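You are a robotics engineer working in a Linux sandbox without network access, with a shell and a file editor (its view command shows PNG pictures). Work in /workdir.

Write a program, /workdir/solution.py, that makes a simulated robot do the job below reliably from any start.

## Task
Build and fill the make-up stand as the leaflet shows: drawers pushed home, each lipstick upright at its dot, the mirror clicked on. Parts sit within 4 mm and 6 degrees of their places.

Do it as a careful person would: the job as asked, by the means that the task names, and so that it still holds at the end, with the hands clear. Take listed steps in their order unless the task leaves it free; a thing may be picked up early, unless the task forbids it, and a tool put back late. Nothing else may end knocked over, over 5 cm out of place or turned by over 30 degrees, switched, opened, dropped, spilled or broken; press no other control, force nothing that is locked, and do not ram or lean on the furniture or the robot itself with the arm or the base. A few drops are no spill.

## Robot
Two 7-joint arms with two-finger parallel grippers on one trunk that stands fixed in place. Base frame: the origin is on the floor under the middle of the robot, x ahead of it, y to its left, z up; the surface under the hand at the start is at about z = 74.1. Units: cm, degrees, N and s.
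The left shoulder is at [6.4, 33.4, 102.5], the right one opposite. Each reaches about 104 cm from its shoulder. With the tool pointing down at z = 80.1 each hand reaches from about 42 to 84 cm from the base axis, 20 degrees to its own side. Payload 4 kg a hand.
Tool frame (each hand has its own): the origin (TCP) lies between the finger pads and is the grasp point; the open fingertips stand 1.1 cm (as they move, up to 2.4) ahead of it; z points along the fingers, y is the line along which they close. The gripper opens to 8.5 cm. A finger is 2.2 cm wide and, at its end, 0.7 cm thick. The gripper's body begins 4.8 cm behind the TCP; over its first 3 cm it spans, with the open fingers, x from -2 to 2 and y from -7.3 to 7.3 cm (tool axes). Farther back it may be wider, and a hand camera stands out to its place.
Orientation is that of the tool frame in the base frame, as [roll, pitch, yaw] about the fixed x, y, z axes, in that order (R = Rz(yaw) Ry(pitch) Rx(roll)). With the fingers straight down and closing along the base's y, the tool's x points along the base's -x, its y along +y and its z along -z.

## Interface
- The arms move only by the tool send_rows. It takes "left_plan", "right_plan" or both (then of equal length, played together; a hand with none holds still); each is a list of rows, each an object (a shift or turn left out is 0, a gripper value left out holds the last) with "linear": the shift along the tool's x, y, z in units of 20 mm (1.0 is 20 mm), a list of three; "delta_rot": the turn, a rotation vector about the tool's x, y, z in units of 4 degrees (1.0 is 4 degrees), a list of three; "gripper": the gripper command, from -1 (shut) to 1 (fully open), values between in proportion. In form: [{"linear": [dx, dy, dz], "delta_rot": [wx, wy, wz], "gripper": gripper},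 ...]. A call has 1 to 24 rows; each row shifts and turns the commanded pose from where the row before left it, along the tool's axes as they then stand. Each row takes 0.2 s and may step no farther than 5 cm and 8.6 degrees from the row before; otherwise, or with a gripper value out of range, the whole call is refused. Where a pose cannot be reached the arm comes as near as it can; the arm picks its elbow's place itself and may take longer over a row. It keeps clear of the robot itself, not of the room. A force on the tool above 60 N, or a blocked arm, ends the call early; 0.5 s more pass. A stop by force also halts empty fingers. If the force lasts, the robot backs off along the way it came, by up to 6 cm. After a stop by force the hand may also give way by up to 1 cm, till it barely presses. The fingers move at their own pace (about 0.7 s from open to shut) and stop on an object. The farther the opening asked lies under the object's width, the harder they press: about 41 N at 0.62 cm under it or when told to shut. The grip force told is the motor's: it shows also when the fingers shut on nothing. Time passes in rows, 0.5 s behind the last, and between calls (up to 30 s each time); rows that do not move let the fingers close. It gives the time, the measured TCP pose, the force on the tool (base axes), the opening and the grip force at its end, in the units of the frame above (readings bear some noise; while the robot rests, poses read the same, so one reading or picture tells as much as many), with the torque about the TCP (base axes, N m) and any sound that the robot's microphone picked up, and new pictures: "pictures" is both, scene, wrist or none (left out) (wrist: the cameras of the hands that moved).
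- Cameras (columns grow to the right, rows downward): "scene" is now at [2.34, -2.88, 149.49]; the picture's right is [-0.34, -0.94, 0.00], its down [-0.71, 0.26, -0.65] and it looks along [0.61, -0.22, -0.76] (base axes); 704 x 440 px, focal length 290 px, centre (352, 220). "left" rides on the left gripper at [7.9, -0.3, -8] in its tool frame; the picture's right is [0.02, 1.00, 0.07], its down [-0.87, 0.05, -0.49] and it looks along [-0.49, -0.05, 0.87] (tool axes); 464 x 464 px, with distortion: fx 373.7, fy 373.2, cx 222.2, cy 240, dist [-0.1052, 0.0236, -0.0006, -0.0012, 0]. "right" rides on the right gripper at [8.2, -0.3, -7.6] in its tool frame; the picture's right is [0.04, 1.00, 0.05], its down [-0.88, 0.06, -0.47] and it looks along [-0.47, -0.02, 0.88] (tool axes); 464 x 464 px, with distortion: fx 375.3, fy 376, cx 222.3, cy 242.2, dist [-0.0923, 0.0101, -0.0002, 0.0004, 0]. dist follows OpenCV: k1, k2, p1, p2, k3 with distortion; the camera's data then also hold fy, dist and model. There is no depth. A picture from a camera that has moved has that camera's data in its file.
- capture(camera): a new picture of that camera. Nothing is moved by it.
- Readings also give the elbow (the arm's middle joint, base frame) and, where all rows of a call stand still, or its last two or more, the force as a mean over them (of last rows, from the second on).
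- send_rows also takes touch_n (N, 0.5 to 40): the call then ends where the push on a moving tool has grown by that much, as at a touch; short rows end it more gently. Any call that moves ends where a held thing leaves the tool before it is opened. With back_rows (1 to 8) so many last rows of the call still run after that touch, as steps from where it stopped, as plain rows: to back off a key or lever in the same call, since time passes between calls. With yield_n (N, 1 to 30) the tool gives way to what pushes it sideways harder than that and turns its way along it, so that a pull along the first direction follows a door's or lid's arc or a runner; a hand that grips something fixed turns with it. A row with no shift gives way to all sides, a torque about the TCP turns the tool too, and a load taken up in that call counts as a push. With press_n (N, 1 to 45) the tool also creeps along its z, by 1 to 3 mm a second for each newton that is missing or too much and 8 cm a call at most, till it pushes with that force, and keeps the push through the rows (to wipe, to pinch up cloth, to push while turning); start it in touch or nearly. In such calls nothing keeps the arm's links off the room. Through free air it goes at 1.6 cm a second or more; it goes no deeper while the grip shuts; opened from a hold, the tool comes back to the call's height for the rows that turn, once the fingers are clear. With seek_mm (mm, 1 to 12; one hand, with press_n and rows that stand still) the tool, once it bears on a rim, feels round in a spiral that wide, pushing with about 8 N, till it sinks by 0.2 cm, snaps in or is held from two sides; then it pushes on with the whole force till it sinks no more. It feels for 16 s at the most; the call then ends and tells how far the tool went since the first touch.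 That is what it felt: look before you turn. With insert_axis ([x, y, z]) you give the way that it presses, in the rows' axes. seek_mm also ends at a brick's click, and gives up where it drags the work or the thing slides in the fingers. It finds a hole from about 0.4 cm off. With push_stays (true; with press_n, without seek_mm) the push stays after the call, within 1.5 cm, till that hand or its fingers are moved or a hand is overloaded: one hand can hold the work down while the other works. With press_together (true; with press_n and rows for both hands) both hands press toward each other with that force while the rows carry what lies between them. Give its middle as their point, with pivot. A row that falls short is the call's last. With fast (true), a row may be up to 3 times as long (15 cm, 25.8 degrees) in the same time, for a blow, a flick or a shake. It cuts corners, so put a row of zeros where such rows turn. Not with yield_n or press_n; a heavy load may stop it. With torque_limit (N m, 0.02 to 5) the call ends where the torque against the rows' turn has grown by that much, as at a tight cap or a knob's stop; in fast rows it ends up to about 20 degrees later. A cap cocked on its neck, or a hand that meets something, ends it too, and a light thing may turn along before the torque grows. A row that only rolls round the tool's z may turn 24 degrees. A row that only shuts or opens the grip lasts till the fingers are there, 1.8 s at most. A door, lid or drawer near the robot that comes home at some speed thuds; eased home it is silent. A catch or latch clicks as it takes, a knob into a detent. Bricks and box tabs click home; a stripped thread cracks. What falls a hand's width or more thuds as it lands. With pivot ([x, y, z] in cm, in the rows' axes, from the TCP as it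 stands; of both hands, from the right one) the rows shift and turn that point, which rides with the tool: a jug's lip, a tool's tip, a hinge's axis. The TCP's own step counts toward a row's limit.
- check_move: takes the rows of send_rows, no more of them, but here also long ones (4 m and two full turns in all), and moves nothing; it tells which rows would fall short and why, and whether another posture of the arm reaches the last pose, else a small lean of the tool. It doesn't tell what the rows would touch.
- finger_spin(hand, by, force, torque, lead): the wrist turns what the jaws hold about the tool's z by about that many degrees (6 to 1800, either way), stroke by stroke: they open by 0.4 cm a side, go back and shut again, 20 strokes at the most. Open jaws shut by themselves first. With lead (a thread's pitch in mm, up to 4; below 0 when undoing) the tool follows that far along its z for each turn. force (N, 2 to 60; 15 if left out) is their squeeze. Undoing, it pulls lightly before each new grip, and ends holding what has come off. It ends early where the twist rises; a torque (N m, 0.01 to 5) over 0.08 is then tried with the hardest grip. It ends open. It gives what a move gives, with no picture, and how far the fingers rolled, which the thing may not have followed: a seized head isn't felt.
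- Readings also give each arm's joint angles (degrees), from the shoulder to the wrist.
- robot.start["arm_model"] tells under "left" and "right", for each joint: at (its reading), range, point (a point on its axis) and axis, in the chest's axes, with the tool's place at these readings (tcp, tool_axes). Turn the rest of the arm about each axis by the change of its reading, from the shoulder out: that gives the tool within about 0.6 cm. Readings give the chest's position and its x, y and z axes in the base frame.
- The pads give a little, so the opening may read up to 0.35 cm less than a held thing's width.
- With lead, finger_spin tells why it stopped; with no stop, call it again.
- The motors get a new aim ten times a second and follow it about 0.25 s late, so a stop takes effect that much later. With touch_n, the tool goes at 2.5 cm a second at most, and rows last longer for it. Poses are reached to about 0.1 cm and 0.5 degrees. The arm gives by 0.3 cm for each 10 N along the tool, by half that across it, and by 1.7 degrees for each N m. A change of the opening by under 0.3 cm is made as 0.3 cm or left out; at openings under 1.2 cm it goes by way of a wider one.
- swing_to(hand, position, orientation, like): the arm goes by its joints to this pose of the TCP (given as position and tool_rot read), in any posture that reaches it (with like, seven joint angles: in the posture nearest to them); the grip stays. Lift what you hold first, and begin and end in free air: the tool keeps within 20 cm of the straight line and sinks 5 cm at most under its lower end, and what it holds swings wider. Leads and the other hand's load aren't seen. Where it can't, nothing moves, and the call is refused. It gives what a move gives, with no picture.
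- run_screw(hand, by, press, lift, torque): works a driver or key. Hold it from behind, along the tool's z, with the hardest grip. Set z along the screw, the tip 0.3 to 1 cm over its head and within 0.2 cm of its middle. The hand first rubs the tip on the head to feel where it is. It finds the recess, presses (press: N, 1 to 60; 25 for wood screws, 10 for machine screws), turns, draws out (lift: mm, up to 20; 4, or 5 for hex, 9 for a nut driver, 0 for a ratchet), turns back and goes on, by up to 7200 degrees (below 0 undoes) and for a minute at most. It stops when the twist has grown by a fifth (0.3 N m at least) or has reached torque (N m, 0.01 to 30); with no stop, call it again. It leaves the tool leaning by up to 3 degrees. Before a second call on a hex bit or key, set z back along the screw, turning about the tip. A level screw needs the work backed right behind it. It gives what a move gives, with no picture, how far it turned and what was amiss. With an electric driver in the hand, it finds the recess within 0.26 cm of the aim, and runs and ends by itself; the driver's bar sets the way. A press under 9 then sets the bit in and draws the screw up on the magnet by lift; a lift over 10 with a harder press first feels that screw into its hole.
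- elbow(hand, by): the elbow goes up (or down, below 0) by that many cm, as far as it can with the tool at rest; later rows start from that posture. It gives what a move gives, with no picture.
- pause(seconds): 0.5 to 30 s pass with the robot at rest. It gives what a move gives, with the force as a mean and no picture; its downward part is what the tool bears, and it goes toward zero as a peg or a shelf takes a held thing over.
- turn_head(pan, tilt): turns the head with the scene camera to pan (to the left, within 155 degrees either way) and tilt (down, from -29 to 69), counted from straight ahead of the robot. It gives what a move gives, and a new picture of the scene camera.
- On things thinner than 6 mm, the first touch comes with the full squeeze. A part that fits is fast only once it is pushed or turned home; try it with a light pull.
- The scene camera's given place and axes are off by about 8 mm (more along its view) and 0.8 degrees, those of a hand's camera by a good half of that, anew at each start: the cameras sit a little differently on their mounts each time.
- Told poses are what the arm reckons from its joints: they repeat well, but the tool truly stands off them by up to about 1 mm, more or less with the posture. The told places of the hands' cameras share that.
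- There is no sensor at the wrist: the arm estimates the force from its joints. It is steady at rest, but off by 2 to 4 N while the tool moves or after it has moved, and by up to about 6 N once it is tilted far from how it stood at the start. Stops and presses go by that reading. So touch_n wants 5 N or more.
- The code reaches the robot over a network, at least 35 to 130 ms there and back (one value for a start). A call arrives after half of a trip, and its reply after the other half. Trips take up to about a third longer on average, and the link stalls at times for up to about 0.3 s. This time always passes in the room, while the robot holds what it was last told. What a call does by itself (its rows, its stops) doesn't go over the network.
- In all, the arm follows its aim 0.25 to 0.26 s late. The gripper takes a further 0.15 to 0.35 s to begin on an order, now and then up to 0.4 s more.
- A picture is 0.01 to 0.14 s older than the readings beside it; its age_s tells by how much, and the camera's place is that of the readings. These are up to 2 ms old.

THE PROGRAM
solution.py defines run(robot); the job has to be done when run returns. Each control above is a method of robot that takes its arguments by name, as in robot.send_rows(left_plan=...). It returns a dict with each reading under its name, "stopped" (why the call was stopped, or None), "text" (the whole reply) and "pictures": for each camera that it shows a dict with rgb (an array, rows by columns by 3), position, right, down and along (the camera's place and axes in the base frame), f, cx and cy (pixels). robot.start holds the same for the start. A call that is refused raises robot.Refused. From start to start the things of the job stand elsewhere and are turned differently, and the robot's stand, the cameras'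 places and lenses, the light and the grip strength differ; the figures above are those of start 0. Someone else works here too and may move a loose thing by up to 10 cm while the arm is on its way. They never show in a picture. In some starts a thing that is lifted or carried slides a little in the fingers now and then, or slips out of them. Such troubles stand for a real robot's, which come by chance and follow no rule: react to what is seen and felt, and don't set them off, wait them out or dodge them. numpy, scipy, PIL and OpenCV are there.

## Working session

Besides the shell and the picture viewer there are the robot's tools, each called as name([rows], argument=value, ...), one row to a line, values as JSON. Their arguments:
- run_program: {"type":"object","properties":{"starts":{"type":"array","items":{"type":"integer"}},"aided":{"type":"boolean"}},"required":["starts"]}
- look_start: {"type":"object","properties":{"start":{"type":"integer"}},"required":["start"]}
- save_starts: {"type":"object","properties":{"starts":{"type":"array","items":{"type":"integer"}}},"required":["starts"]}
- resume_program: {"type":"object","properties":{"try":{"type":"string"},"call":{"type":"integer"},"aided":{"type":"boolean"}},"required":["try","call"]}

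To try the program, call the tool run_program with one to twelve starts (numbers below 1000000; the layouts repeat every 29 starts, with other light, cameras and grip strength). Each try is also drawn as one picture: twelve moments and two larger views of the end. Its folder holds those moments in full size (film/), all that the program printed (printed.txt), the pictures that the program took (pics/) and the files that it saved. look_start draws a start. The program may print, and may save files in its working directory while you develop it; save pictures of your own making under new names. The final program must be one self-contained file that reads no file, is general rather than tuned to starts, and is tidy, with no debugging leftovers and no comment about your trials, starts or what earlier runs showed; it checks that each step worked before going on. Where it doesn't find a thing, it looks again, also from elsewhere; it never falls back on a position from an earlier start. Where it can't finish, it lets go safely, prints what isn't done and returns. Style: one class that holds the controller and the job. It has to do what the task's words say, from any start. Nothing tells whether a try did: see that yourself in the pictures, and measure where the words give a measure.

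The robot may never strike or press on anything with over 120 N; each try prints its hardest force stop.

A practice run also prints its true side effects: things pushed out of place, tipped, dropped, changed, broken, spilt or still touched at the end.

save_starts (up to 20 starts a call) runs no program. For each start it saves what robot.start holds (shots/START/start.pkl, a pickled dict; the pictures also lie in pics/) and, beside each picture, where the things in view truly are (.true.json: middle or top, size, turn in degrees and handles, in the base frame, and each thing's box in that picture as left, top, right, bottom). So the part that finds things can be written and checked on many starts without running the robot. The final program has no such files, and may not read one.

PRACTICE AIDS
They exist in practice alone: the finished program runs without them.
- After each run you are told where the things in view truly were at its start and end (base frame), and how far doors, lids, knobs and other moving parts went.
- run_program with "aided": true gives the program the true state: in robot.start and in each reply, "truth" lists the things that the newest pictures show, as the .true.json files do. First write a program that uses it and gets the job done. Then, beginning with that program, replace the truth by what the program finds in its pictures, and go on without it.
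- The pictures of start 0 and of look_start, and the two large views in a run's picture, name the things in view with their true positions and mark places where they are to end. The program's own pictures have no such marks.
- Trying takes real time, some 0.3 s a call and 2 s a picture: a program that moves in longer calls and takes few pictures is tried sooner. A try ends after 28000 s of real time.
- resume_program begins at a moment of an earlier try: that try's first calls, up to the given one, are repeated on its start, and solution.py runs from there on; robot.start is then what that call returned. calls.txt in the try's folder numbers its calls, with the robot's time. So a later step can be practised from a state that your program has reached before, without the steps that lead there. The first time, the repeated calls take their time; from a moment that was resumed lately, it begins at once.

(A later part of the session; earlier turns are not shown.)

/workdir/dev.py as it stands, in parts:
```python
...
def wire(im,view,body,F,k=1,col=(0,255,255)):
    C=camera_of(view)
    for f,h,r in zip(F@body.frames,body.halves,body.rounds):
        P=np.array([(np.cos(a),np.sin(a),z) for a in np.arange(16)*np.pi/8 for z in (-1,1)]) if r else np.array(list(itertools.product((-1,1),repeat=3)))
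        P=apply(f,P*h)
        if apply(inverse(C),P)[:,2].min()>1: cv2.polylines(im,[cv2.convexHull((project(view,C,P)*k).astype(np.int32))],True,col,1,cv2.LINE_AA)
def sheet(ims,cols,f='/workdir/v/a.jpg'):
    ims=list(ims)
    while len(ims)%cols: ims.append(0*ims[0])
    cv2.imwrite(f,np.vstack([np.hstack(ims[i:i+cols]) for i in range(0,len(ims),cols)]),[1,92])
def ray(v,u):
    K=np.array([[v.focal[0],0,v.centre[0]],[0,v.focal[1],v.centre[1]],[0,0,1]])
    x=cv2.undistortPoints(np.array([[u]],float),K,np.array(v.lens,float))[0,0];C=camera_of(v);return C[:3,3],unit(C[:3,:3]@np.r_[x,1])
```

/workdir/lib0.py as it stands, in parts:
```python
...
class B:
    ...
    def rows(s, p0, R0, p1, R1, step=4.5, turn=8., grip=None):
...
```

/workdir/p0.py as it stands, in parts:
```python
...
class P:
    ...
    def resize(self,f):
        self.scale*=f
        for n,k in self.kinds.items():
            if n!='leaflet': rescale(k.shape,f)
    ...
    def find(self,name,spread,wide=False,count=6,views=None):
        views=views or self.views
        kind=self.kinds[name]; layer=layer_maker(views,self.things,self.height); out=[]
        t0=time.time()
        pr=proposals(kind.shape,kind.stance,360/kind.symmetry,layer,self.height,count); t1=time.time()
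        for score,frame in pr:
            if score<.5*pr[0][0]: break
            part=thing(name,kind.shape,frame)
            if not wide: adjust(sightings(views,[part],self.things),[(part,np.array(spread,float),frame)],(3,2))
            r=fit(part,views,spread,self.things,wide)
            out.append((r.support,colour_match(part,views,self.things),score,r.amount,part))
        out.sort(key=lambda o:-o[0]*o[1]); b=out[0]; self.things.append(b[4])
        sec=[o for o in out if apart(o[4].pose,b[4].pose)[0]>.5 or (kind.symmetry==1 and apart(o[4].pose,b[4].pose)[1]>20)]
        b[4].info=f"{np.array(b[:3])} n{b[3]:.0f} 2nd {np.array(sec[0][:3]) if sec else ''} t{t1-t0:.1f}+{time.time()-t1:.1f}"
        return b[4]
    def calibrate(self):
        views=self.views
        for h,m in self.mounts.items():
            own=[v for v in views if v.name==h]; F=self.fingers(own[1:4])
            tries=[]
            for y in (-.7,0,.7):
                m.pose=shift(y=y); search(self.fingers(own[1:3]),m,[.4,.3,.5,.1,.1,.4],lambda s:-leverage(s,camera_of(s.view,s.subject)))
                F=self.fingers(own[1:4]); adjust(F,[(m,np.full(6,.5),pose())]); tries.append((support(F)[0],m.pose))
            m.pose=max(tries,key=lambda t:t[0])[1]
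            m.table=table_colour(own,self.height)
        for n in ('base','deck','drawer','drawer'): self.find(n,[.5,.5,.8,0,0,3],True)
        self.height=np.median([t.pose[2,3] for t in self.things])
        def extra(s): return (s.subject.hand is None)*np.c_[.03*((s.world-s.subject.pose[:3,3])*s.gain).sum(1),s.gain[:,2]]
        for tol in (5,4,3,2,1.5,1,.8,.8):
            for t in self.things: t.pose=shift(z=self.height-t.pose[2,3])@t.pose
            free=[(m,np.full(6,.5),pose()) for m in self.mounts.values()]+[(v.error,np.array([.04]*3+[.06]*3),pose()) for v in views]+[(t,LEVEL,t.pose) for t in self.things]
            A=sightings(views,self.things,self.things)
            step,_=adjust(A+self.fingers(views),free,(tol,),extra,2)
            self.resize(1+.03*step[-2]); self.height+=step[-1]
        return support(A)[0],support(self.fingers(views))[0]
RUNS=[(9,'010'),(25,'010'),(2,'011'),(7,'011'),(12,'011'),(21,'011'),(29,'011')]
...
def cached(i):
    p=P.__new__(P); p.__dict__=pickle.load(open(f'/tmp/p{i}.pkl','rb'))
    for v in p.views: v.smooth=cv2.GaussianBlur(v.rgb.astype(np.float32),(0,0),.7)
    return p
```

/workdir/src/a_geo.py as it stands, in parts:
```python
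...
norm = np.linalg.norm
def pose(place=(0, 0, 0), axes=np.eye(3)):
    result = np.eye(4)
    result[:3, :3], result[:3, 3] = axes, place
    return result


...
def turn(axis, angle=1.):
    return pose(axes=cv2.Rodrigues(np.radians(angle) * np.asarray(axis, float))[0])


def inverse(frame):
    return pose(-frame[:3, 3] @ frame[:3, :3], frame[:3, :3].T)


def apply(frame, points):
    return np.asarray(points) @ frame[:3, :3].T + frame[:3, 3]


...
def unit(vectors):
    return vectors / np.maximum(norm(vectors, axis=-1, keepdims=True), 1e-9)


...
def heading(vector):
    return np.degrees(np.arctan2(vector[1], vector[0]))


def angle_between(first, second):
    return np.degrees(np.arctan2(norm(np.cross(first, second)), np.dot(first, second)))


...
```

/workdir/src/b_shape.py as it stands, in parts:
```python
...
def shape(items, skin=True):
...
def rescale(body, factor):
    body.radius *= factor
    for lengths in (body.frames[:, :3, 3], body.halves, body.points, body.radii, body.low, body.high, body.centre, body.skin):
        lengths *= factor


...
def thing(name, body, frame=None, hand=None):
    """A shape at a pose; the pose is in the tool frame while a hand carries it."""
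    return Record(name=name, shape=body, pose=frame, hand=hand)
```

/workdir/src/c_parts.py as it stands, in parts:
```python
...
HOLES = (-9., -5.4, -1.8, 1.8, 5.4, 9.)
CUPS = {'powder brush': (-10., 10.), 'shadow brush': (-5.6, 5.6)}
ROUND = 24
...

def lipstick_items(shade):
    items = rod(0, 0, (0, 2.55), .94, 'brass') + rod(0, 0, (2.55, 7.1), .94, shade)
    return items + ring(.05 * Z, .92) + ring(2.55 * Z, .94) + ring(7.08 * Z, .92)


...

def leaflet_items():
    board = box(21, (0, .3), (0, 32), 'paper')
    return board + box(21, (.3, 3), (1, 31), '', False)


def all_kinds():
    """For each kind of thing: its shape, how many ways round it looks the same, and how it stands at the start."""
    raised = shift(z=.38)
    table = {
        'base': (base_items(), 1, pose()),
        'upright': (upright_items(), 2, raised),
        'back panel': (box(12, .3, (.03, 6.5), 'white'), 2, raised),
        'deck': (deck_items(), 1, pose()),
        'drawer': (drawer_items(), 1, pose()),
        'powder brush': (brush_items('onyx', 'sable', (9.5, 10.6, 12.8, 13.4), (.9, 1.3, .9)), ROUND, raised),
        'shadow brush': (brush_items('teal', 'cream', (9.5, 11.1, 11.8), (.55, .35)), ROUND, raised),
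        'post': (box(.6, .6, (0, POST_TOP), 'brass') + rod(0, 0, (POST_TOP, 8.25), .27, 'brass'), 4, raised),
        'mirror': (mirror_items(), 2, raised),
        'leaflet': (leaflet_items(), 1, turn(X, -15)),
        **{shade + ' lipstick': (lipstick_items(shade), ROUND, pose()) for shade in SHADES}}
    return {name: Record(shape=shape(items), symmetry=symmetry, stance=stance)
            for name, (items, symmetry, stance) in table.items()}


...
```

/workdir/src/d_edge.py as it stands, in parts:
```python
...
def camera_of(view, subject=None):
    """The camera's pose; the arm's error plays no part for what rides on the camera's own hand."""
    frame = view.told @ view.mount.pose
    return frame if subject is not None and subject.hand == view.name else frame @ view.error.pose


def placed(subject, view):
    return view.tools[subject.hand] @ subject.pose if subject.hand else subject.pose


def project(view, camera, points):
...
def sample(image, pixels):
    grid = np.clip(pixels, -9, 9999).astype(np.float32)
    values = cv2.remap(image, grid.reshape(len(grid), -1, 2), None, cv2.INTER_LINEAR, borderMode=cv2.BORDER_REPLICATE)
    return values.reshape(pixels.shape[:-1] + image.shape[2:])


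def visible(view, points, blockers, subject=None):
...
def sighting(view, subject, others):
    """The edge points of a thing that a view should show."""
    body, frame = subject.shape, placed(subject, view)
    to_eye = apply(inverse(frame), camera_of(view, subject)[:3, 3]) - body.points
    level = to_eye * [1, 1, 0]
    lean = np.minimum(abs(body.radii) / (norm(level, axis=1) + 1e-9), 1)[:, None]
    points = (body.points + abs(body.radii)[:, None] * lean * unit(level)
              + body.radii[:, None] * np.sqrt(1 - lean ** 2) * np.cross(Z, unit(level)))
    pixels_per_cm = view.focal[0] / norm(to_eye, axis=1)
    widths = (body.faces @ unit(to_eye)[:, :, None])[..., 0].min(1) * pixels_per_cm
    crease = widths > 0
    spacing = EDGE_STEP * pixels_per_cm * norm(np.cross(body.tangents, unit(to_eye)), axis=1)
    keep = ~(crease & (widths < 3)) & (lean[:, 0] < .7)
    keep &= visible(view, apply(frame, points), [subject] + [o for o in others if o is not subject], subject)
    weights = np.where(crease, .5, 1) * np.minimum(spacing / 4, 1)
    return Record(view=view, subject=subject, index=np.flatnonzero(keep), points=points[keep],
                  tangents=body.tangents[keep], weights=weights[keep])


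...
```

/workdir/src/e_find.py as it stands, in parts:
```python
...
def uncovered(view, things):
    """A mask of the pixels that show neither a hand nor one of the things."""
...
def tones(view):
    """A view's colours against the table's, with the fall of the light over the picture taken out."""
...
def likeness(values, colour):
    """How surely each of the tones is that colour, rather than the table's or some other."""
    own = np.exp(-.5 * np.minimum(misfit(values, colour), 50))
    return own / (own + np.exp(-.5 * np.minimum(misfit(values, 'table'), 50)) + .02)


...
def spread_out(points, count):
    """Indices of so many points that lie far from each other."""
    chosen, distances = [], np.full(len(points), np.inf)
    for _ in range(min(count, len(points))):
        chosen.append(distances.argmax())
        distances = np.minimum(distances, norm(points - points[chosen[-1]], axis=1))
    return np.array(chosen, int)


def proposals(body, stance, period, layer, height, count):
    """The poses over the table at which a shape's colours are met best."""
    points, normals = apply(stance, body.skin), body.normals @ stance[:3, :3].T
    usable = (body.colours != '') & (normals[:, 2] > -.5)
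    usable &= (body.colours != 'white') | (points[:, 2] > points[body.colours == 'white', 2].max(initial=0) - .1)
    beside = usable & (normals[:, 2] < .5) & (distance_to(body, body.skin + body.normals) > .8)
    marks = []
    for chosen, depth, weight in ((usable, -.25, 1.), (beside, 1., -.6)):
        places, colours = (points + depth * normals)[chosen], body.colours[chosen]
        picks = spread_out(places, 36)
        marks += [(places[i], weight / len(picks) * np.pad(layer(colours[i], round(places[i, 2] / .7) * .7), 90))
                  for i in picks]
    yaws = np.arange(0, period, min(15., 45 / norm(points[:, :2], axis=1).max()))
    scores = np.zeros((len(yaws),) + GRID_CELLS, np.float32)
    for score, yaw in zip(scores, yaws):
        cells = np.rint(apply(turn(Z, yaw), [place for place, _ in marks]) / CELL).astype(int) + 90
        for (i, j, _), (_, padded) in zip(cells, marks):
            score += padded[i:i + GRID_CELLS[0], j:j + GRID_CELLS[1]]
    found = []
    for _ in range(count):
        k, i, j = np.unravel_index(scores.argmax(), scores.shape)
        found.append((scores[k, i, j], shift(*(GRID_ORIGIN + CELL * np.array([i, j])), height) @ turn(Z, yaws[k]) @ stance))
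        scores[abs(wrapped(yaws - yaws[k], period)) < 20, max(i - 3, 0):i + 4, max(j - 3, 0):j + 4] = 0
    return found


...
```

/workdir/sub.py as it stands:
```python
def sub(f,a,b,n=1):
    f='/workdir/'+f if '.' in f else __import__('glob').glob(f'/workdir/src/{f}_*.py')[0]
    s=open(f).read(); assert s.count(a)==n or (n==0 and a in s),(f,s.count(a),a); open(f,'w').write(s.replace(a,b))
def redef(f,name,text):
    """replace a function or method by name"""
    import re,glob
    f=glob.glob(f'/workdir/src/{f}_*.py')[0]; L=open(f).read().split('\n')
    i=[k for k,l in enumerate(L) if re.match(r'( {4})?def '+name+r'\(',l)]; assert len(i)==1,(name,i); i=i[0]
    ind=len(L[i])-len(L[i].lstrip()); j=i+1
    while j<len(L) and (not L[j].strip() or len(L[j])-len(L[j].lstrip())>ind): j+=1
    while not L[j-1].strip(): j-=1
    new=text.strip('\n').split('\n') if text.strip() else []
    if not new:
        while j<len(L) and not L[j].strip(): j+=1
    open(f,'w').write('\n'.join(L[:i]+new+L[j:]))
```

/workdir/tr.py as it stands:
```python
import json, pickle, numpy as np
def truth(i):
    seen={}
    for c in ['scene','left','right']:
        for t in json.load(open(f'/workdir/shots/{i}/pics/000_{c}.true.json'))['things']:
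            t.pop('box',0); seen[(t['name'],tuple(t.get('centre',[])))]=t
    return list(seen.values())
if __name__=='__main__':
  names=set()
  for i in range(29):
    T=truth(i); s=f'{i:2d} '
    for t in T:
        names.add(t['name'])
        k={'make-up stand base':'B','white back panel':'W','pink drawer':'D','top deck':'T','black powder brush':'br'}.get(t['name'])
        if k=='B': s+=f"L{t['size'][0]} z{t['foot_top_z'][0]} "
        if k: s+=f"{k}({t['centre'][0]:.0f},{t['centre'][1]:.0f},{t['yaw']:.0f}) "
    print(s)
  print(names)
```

View /workdir/v/a.jpg

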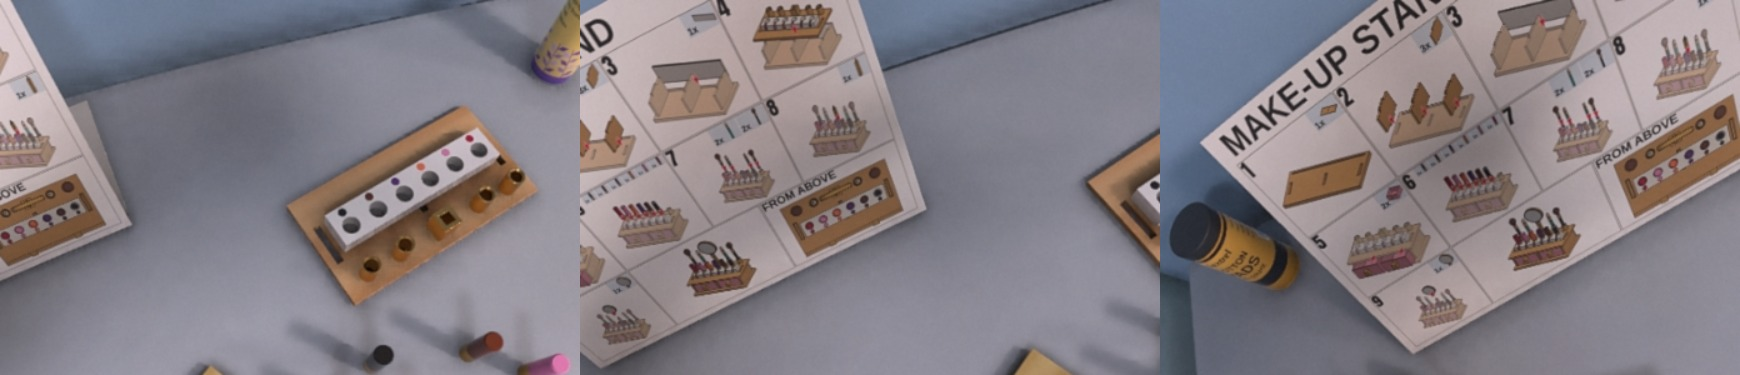

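```bash
cd /workdir && python - <<'E'
from p0 import *
p=cached(25); V=[p.views[k] for k in (4,6,8)]
def on(v,u,o,n):
    e,d=ray(v,np.array(u)/1.25); return e+d*((o-e)@n)/(d@n)
o=p.height*Z
br=on(V[1],(346,210),o,Z); print(br,on(V[0],(131,226),o,Z)); bl=on(V[2],(253,353),o,Z); print(bl,on(V[1],(24,367),o,Z),norm(br-bl))
x=unit(br-bl); tl=on(V[2],(40,143),bl,x); print(tl-bl,norm(tl-bl),angle_between(tl-bl,Z)); print(norm(on(V[0],(88,101),o,Z)-br))
from sub import *
E
python - <<'E'
import sys; sys.path.insert(0,'/workdir')
from sub import *
redef('e','colour_match','''
def colour_match(subject, views, others):
    """How well the views show each of a thing's colours where it should be."""
    body, found = subject.shape, {}
    picks = np.flatnonzero(~np.isin(body.colours, ('', 'white')))[::len(body.skin) // 500 + 1]
    for view in views:
        frame, camera = placed(subject, view), camera_of(view, subject)
        points = apply(frame, body.skin[picks])
        seen = (body.normals[picks] @ frame[:3, :3].T * unit(camera[:3, 3] - points)).sum(1) > .3
        seen &= visible(view, points, [subject] + [other for other in others if other is not subject], subject)
        for colour in set(body.colours[picks][seen]):
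            pixels = project(view, camera, points[seen & (body.colours[picks] == colour)])
            found.setdefault(colour, []).extend(likeness(sample(tones(view), pixels), colour))
    return np.mean([np.mean(values) for values in found.values()] or [float(len(picks) == 0)])
''')
E
```

```text
[91.836 24.552 74.12 ] [91.664 24.745 74.12 ]
[77.18  63.381 74.12 ] [77.248 63.078 74.12 ] 41.502805309526096
[13.675  5.161 25.898] 29.738419699496884 29.440427031045015
18.789338190170806
```

```bash
cd /workdir && python - <<'E'
from sub import *
redef('c','leaflet_items','')
sub('c',"(leaflet_items(), 1, turn(X, -15))","(box(20.9, (0, .2), (0, 29.7), 'paper'), 1, turn(X, -30))")
E
cat > /tmp/q.py <<'E'
import sys; sys.path.insert(0,'/workdir')
from p0 import *
ims=[];rows={}
for i,run in RUNS:
    p=cached(i); T=truth(i); t0=time.time(); p.things=p.things[:2]
    for n in ['drawer']*2+['leaflet']+['upright']*3+['back panel']+[s+' lipstick' for s in SHADES[:4]]+['powder brush']*2+['shadow brush']*2+[s+' lipstick' for s in SHADES[4:]]+['mirror','post']:
        t=p.find(n,[.4,.4,.2,1,1,3] if n!='leaflet' else [1,1,.1,2,0,2],wide=n=='leaflet')
        c=apply(t.pose,t.shape.centre); d=[norm(c-x['centre']) for x in T if n in x['name']]
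        rows.setdefault(n,[]).append(f"{i}: {min(d) if d else -1:.2f} {t.info}".replace('0.','.'))
    print(i,round(time.time()-t0),end='; ')
    if i in (9,2,29,21):
      for k in (6,12,13):
        v=p.views[k]; im=(255*(v.rgb[:,:,::-1]/255)**.8).astype(np.uint8).copy()
        for t in p.things[4:]: wire(im,v,t.shape,t.pose)
        ims.append(im[:380])
    for v in p.views: v.smooth=v.tones=None
    pickle.dump(p.__dict__,open(f'/tmp/pp{i}.pkl','wb'))
import re
for n,r in rows.items(): print(n,' | '.join(re.sub(r'(\.\d\d)\d',r'\1',re.sub(r' t[\d.+]+| n\d+| 2nd',"",x)) for x in r))
sheet(ims[0::3]+ims[1::3]+ims[2::3],4)
E
python /tmp/q.py
```

```text
9 21; 25 20; 2 18; 7 21; 12 21; 21 19; 29 17; drawer 9: .09 [.85 .87 .54] [.80 .88 .50] | 9: .06 [.80 .88 .50] [.75 .58 .51] | 25: .19 [.86 .91 .53] [.83 .91 .53] | 25: .21 [.83 .91 .53] [.8   .51 .50] | 2: .09 [.85 .94 .51 ] [.83  .93 .53] | 2: .16 [.83  .93 .53] [.78 .51 .53] | 7: .12 [.87  .91 .52] [.88 .87 .58 ] | 7: .12 [.88 .87 .58 ] [.86 .50 .55] | 12: .07 [.91 .89  .57 ] [.87  .93 .48] | 12: .02 [.87  .93 .48] [.85 .90 .50] | 21: .21 [.89 .88 .50] [.92 .85 .52] | 21: .21 [.92 .85 .52] [.89  .57  .53] | 29: .02 [.88 .93 .55] [.87 .89 .56] | 29: .02 [.87 .89 .56] [.85 .61 .54]
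leaflet 9: -1.00 [.34 .90 .34] [.34 .86 .35] | 25: -1.00 [.17 .96 .37] [.18 .88 .36] | 2: -1.00 [.39 .24 .36 ] [.23 .29 .35] | 7: -1.00 [.12 .82 .33] [.14 .    .35] | 12: -1.00 [.62 .64  .32] [.61 .62 .32 ] | 21: -1.00 [.46 .91 .41] [.45 .93  .40] | 29: -1.00 [.65 .67 .28] [.67 .57 .28]
upright 9: .13 [.69 .96 .51] [.71 .91 .51 ] | 9: .12 [.75 .90 .51] [.70 .91 .55] | 9: .15 [.75 .90 .57] [.46 .91  .54] | 25: .25 [.44 .95 .49] [.30 .72  .46] | 25: 66.46 [.30 .72  .46] [.28 .73 .47] | 25: .23 [.72 .76 .45 ] [.28 .69 .45] | 2: .15 [.80 .93 .61] [.76 .93 .50] | 2: .17 [.84 .88 .56] [.78 .83 .54] | 2: .25 [.78 .83 .54] [.47 .78  .48] | 7: 64.45 [.29 .71 .52] [.28 .71 .53] | 7: .05 [.71 .93  .51] [.29 .61 .50] | 7: 52.72 [.29 .61 .50] [.32 .49 .49] | 12: .03 [.77  .96 .55 ] [.83 .83 .49] | 12: .08 [.83 .83 .49] [.79 .82  .50] | 12: .03 [.79 .82  .51] [.47 .83 .47] | 21: .33 [.79 .92 .47] [.46 .94 .53] | 21: .54 [.46 .94 .53] [.50 .68 .42] | 21: 1.17 [.57 .88 .45 ] [.50 .68 .42] | 29: .09 [.80 .91 .60] [.80 .69 .62] | 29: .05 [.80 .69 .62] [.35 .86  .55] | 29: 72.10 [.35 .86  .55] [.32 .87 .53]
back panel 9: 5.36 [.60 1.    .49] [.6   1.    .52] | 25: .26 [.81 1.    .53 ] [.69  1.    .48] | 2: .17 [.86 1.    .45] [.33 1.    .42] | 7: .13 [.79 1.    .51] [.70 1.    .50] | 12: .05 [.81 1.    .71 ] [.73 1.    .68 ] | 21: 2.31 [.79  1.    .54] [.76 1.    .56] | 29: .07 [.83  1.    .79] [.74 1.    .74]
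ruby lipstick 9: .21 [.63 .77 .48] [.25 .72  .26] | 25: .26 [.85 .67 .48] [.82 .58 .32] | 2: .29 [.79 .73 .52] [.78 .56 .26] | 7: .09 [.77 .80 .58]  | 12: .11 [.84 .75 .48]  | 21: .26 [.73 .79  .55 ] [.73 .54 .3  ] | 29: 19.25 [.81 .58 .25] [.36 .43 .18]
rose lipstick 9: .06 [.7   .86 .58] [.24 .82 .35] | 25: .20 [.82 .84 .69 ] [.28 .77 .35] | 2: .11 [.78 .86 .66]  | 7: .07 [.77 .84 .63]  | 12: .06 [.82 .85 .62]  | 21: .22 [.73 .85 .68]  | 29: 71.46 [.27 .45 .19] [.30 .36 .21]
coral lipstick 9: .10 [.67 .84 .56] [.64 .59 .38] | 25: .22 [.87  .86 .67] [.82  .57 .34] | 2: .18 [.83 .88 .71] [.80 .61 .46] | 7: .07 [.81 .86 .66] [.81 .53 .37] | 12: .07 [.79 .82 .56] [.85 .54 .35] | 21: .28 [.76 .85 .68] [.65  .61 .44] | 29: .09 [.82 .89  .58] [.77 .60 .39]
plum lipstick 9: .12 [.61 .82 .53]  | 25: .25 [.81  .81  .61]  | 2: .17 [.73 .81 .62]  | 7: .11 [.80 .77 .56]  | 12: .10 [.85 .78 .50]  | 21: .28 [.66 .79  .60]  | 29: .04 [.65 .80 .43] [.31 .53 .22 ]
powder brush 9: .06 [.54 .75 .54] [.52 .73 .50] | 9: 8.79 [.52 .73 .50] [.21 .43 .27] | 25: .15 [.57 .77 .53] [.54 .72 .40] | 25: 8.74 [.54 .72 .40] [.27 .54 .32] | 2: .13 [.64 .68 .42] [.62 .68 .32] | 2: 8.86 [.62 .68 .32] [.19  .50 .31] | 7: 8.72 [.69  .73 .41 ] [.55 .78 .49 ] | 7: .11 [.55 .78 .49 ] [.68 .55 .30] | 12: .10 [.55 .77 .55] [.57 .72  .46] | 12: 8.78 [.57 .72  .46] [.55 .57 .28] | 21: .12 [.49 .72 .53 ] [.44  .70 .48] | 21: 9.05 [.44  .70 .48] [.28 .58 .37] | 29: 8.68 [.53 .65 .36] [.55 .60 .37] | 29: .03 [.55 .60 .37] [.42 .25 .30]
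shadow brush 9: 15.11 [.51 .78 .41] [.47 .75 .46] | 9: .13 [.47 .75 .46]  | 25: 6.28 [.54 .80 .51 ] [.55 .74 .50] | 25: .19 [.56  .74 .51]  | 2: .12 [.62  .79 .45] [.58 .80 .43] | 2: 8.91 [.58 .80 .43]  | 7: 6.24 [.66 .86 .42 ] [.65 .83 .47] | 7: .11 [.65 .84 .48]  | 12: 8.74 [.62 .79 .45] [.62 .71 .47] | 12: .09 [.62 .71 .47]  | 21: 8.98 [.51 .80 .45] [.5   .80 .53] | 21: .27 [.5   .80 .53]  | 29: 14.85 [.52 .76 .39] [.47 .74 .35] | 29: .14 [.47 .74 .35] [.37 .48 .19]
cocoa lipstick 9: .17 [.64 .87 .63] [.25 .82  .58] | 25: .27 [.82 .87 .66 ] [.34 .90 .59] | 2: .25 [.80 .84 .66] [.31 .92 .50] | 7: .14 [.81 .83 .65] [.27  .91 .50] | 12: .11 [.85 .87 .62] [.33 .73 .53] | 21: .26 [.66 .84 .66 ] [.27 .88  .48] | 29: 11.14 [.40 .91 .52] [.43 .78 .51]
onyx lipstick 9: .07 [.64 .84 .5  ] [.32 .85 .34] | 25: .26 [.87  .83 .63 ] [.34 .84 .43] | 2: .30 [.77 .83 .60] [.37 .66 .34] | 7: .12 [.79 .84 .52] [.31 .70 .34] | 12: .11 [.88  .84 .60] [.36 .59 .36] | 21: .28 [.65 .86  .55] [.35 .8   .35] | 29: .11 [.78 .83 .46] [.44 .44  .37]
mirror 9: -1.00 [.33 .91 .45] [.36 .83 .45] | 25: -1.00 [.45 .71 .46 ] [.34 .83 .50] | 2: -1.00 [.34 .80 .51] [.38 .69 .46] | 7: -1.00 [.39  .92  .48] [.36 .87 .48 ] | 12: -1.00 [.52 .88 .50] [.37 .90 .48] | 21: -1.00 [.62 .95 .44] [.37 .82 .47] | 29: -1.00 [.33 .89 .52] [.34 .82 .50]
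post 9: -1.00 [.31 .82  .57] [.28 .74 .56] | 25: -1.00 [.39 .90 .58] [.32 .90 .59] | 2: -1.00 [.44 .79 .52 ] [.38 .89 .53 ] | 7: -1.00 [.42 .81 .53] [.32  .87 .56 ] | 12: -1.00 [.34 .91 .56] [.28  .90 .55] | 21: -1.00 [.40 .83 .51] [.31  .93 .52] | 29: -1.00 [.44 .94 .58] [.38 .72 .55]
```

View /workdir/v/a.jpg

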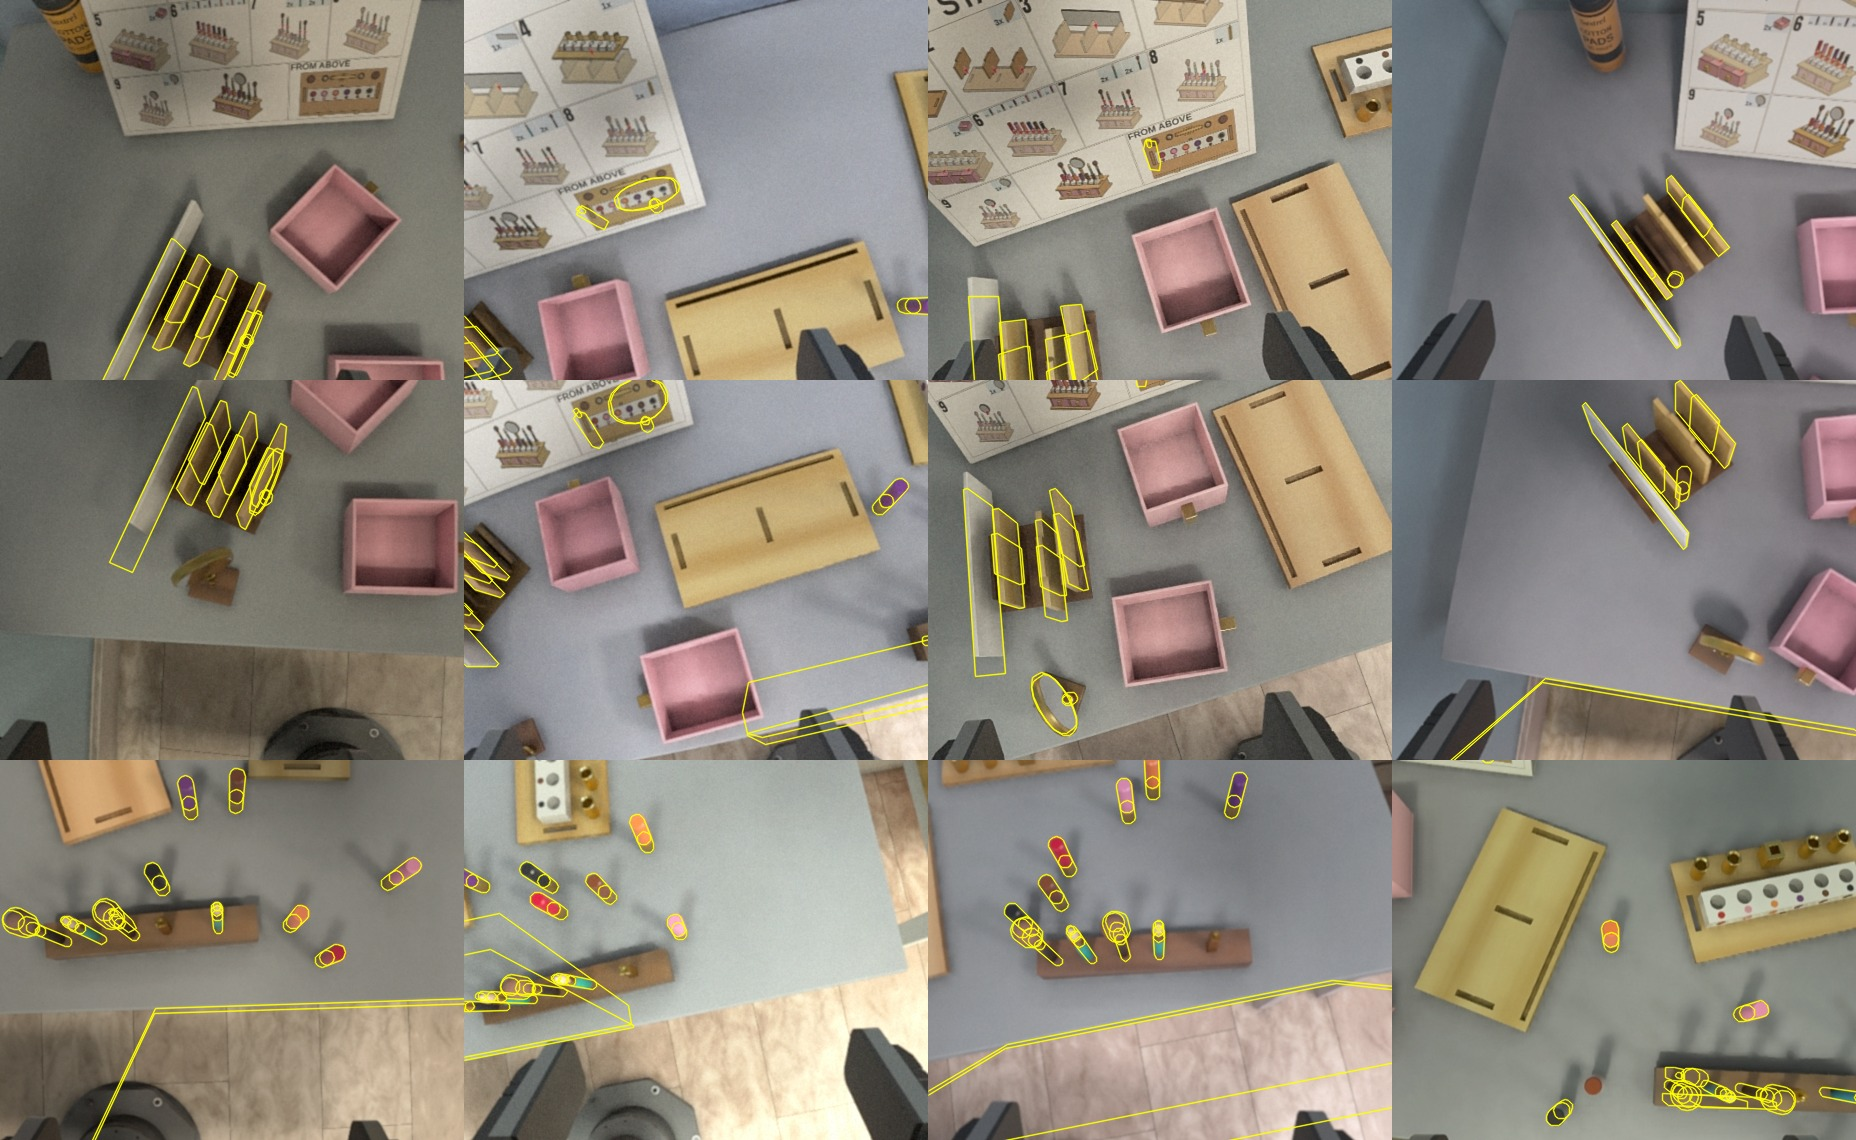

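```bash
cd /workdir && python - <<'E'
from p0 import *
p=cached(25); V=[p.views[k] for k in (4,6,8)]
def on(v,u,o,n):
    e,d=ray(v,np.array(u)/1.25); return e+d*((o-e)@n)/(d@n)
br=np.array([91.8,24.6,74.12]);bl=np.array([77.2,63.3,74.12]);F=pose((br+bl)/2)@turn(Z,heading(br-bl))@turn(X,-30)
print([apply(inverse(F),on(V[1],u,br,F[:3,1])).round(1) for u in ((220,256),(322,208),(307,160),(197,212))])
from sub import *
sub('c',"(box(20.9, (0, .2), (0, 29.7), 'paper'), 1,","(box(20.9, (0, .2), (0, 29.7), 'paper') + box((7.6, 18.6), (-.06, 0), (1.4, 7.3), 'wood'), 1,")
sub('b',"hand=hand)","hand=hand, sunk=0.)")
sub('d',"& (lean[:, 0] < .7)","& (lean[:, 0] < .7) & ((points[:, 2] > subject.sunk) | (subject.sunk == 0))")
redef('e','layer_maker','''
def layer_maker(views, known, height, area=1):
    """Returns a function that maps, over an area of the table, where all views show a colour at a height above it."""
    masks = [uncovered(view, known) for view in views]
    knots = GRID_ORIGIN + CELL * (8 * np.stack(np.indices(np.array(GRID_CELLS) // 8), -1) + 3.5)

    @functools.lru_cache(maxsize=None)
    def pictures(colour):
        return [np.dstack([likeness(tones(view), colour) * mask, mask]) for view, mask in zip(views, masks)]

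    @functools.lru_cache(maxsize=None)
    def layer(colour, z):
        points = np.dstack([knots, np.full(knots.shape[:2], height + z)])
        grids = [np.clip(project(view, camera_of(view), points), -9999, 9999).astype(np.float32) for view in views]
        sums = sum(cv2.remap(picture, cv2.resize(grid, GRID_CELLS[::-1]), None, cv2.INTER_LINEAR)
                   for grid, picture in zip(grids, pictures(colour)))
        return area * sums[..., 0] / (sums[..., 1] + .6)

    return layer


def table_area(views, height):
    """The cells that lie on the table top."""
    bare = cv2.morphologyEx(np.uint8(layer_maker(views, [], height)('table', 0) > .25), cv2.MORPH_OPEN, np.ones((7, 7)))
    count, labels, stats, _ = cv2.connectedComponentsWithStats(bare)
    patches = [label for label in range(1, count) if stats[label, cv2.CC_STAT_AREA] > .15 * bare.sum()]
    return cv2.fillConvexPoly(0 * bare, cv2.convexHull(cv2.findNonZero(np.uint8(np.isin(labels, patches)))), 1)
''')
sub('e',"""        places, colours = (points + depth * normals)[chosen], body.colours[chosen]
        picks = spread_out(places, 36)
        marks += [(places[i], weight / len(picks) * np.pad(layer(colours[i], round(places[i, 2] / .7) * .7), 90))
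                  for i in picks]
""","""        colours, counts = np.unique(body.colours[chosen], return_counts=True)
        for colour, share in zip(colours, np.sqrt(counts) / np.sqrt(counts).sum()):
            places = spread_out((points + depth * normals)[chosen & (body.colours == colour)], int(40 * share) + 1)
            marks += [(place, np.pad(layer(colour, round(place[2] / .7) * .7), 90) * np.float32(weight * share / len(places)))
                      for place in places]
""")
sub('e','''Indices of so many points that''','So many of the points that')
sub('e',"return np.array(chosen, int)","return points[chosen]")
sub('e',"(normals[:, 2] > -.5)","(normals[:, 2] > -.4)")
sub('e',"(normals[:, 2] < .5)","(normals[:, 2] < .4)")
sub('e',"def proposals(body, stance, period, layer, height, count):","def proposals(body, stance, sunk, period, layer, height, count):")
sub('e',"usable = (body.colours != '') & ","usable = (body.colours != '') & (body.skin[:, 2] >= sunk) & ")
sub('e',"np.flatnonzero(~np.isin(body.colours, ('', 'white')))","np.flatnonzero(~np.isin(body.colours, ('', 'white')) & (body.skin[:, 2] >= subject.sunk))\n    picks = picks")
sub('p0.py',"self.things,self.height); out=[]","self.things,self.height,self.area); out=[]; sunk={'upright':1.2,'post':2.3,'powder brush':2.3,'shadow brush':2.3}.get(name,0)")
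sub('p0.py',"kind.stance,360","kind.stance,sunk,360")
sub('p0.py',"kind.shape,frame)\n","kind.shape,frame); part.sunk=sunk\n")
sub('p0.py',"        for n in ('base','deck','d","        self.area=table_area(views,self.height)\n        for n in ('base','deck','d")
sub('p0.py',"    return p\n","    k=all_kinds()\n    for n in k:\n        if n!='leaflet': rescale(k[n].shape,p.scale)\n    p.kinds=k; p.area=table_area(p.views,p.height)\n    for t in p.things+[v.hands[0] for v in p.views]: t.sunk=getattr(t,'sunk',0)\n    return p\n")
E
cat > /tmp/q.py <<'E'
import sys; sys.path.insert(0,'/workdir')
from p0 import *
ims=[];rows={}
for i,run in RUNS:
    p=cached(i); T=truth(i); t0=time.time(); p.things=p.things[:2]
    for n in ['drawer']*2+['leaflet']+['back panel']+['upright']*3+[s+' lipstick' for s in SHADES[:4]]+['powder brush']*2+['shadow brush']*2+[s+' lipstick' for s in SHADES[4:]]+['mirror','post']:
        b=p.kinds[n].shape; e=.25+.08*(b.high-b.low)
        t=p.find(n,[e[0],e[1],.2,.7,.7,3*(p.kinds[n].symmetry<9)] if n!='leaflet' else [2,1,1,1,0,2],wide=b.radius>5 and p.kinds[n].symmetry<3,count=8)
        c=apply(t.pose,t.shape.centre); d=[norm(c-x['centre']) for x in T if n in x['name'] and 'brush' not in n]
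        import re
        a=[float(x) for x in re.findall(r'[01]\.\d*',t.info.split(' t')[0])]+[0]*3
        rows.setdefault(n,[]).append((f"{a[0]:.2f}*{a[1]:.1f}/{a[3]*a[4]:.2f}"+(f" !{i}:{min(d):.1f}" if d and min(d)>.35 else '')).replace('0.','.'))
    print(i,round(time.time()-t0),end='; ')
    im=cv2.cvtColor(np.uint8(p.area*60+300*layer_maker(p.views,[],p.height)('table',0)),8)
    im[layer_maker(p.views,p.things,p.height,p.area)('dark',.4)>.5]=(0,0,160)
    for t in p.things:
        c=np.clip(np.rint((apply(t.pose,t.shape.skin)[:,:2]-GRID_ORIGIN)/CELL).astype(int),0,np.array(GRID_CELLS)-1); im[c[:,0],c[:,1]]={'post':(0,255,0),'mirror':(255,0,255)}.get(t.name,(0,255,255))
    ims.append(im[::-1,::-1])
    for v in p.views: v.smooth=v.tones=None
    pickle.dump(p.__dict__,open(f'/tmp/pp{i}.pkl','wb'))
for n,r in rows.items(): print(n,' '.join(r))
sheet(ims,3)
E
python /tmp/q.py
```

```text
[array([ 6. , -0. ,  1.8]), array([18.3, -0. ,  1.6]), array([18.5,  0. ,  7.7]), array([6.2, 0. , 7.8])]
9 18; 25 17; 2 17; 7 17; 12 19; 21 18; 29 18; drawer .86*.9/.71 .81*.9/.44 .87*.9/.76 .83*.9/.41 .86*.9/.78 .83*.9/.41 .87*.9/.78 .89*.9/.43 .91*.9/.81 .87*.9/.77 .89*.9/.79 .92*.9/.51 .88*.9/.78 .87*.9/.53
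leaflet .32*.6/.10 .68*.7/.07 .71*.7/.32 .30*.4/.06 .50*.6/.27 .18*.6/.10 .20*.8/.15
back panel .83*1.0/.62 .82*1.0/.52 .72*1.0/.68 !2:37.8 .80*1.0/.36 .80*1.0/.61 .90*1.0/.63 .81*1.0/.70
upright .88*.9/.80 .83*1.0/.78 .84*.9/.08 .79*1.0/.36 .90*.8/.36 .38*.9/.34 !25:115.7 .88*1.0/.83 .90*.9/.79 .87*.9/.23 .25*.9/.21 !7:11.7 .35*.8/.22 !7:111.7 .24*.9/.21 !7:111.8 .90*1.0/.77 .92*.8/.74 .90*.8/.22 .90*1.0/.85 .92*.9/.85 .90*1.0/.20 .90*.9/.82 .90*.9/.32 .36*.9/.31 !29:71.6
ruby lipstick .63*.8/.30 .85*.7/.49 .79*.7/.47 .78*.8/.00 .85*.8/.38 .73*.8/.40 .50*.4/.16 !29:78.9
rose lipstick .70*.9/.30 .83*.8/.00 .80*.9/.00 .78*.8/.00 .82*.9/.39 .73*.8/.00 .81*.8/.00
coral lipstick .68*.8/.38 .87*.9/.47 .84*.9/.51 .81*.9/.44 .80*.8/.46 .77*.9/.40 .83*.9/.47
plum lipstick .61*.8/.28 .81*.8/.09 .74*.8/.00 .81*.8/.09 .85*.8/.36 .67*.8/.17 .66*.8/.21
powder brush .69*.8/.53 .67*.8/.12 .74*.8/.54 .69*.8/.28 .76*.8/.55 .70*.8/.29 .74*.9/.61 .82*.7/.21 .75*.8/.58 .76*.8/.42 .71*.8/.47 .61*.8/.17 .54*.7/.30 .43*.9/.30
shadow brush .66*.9/.53 .62*.9/.07 .75*.9/.57 .65*.9/.15 .71*.9/.58 .65*.9/.20 .75*.9/.63 .73*.9/.32 .80*.8/.64 .74*.9/.15 .71*.9/.63 .70*.9/.00 .67*1.0/.27 .47*.6/.19
cocoa lipstick .65*.9/.20 .82*.9/.30 .81*.9/.25 .81*.8/.28 .85*.9/.24 .67*.8/.25 .77*.8/.32
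onyx lipstick .65*.8/.28 .87*.8/.18 .77*.8/.56 .80*.8/.22 .88*.8/.22 .69*.9/.30 .79*.8/.20
mirror .47*.9/.30 .61*.9/.34 .32*.8/.24 .47*.8/.20 .53*.9/.33 .62*1.0/.34 .55*.9/.35
post .33*.7/.22 .34*.9/.30 .37*.9/.25 .38*.7/.22 .26*.9/.22 .46*.8/.34 .40*.6/.21
```

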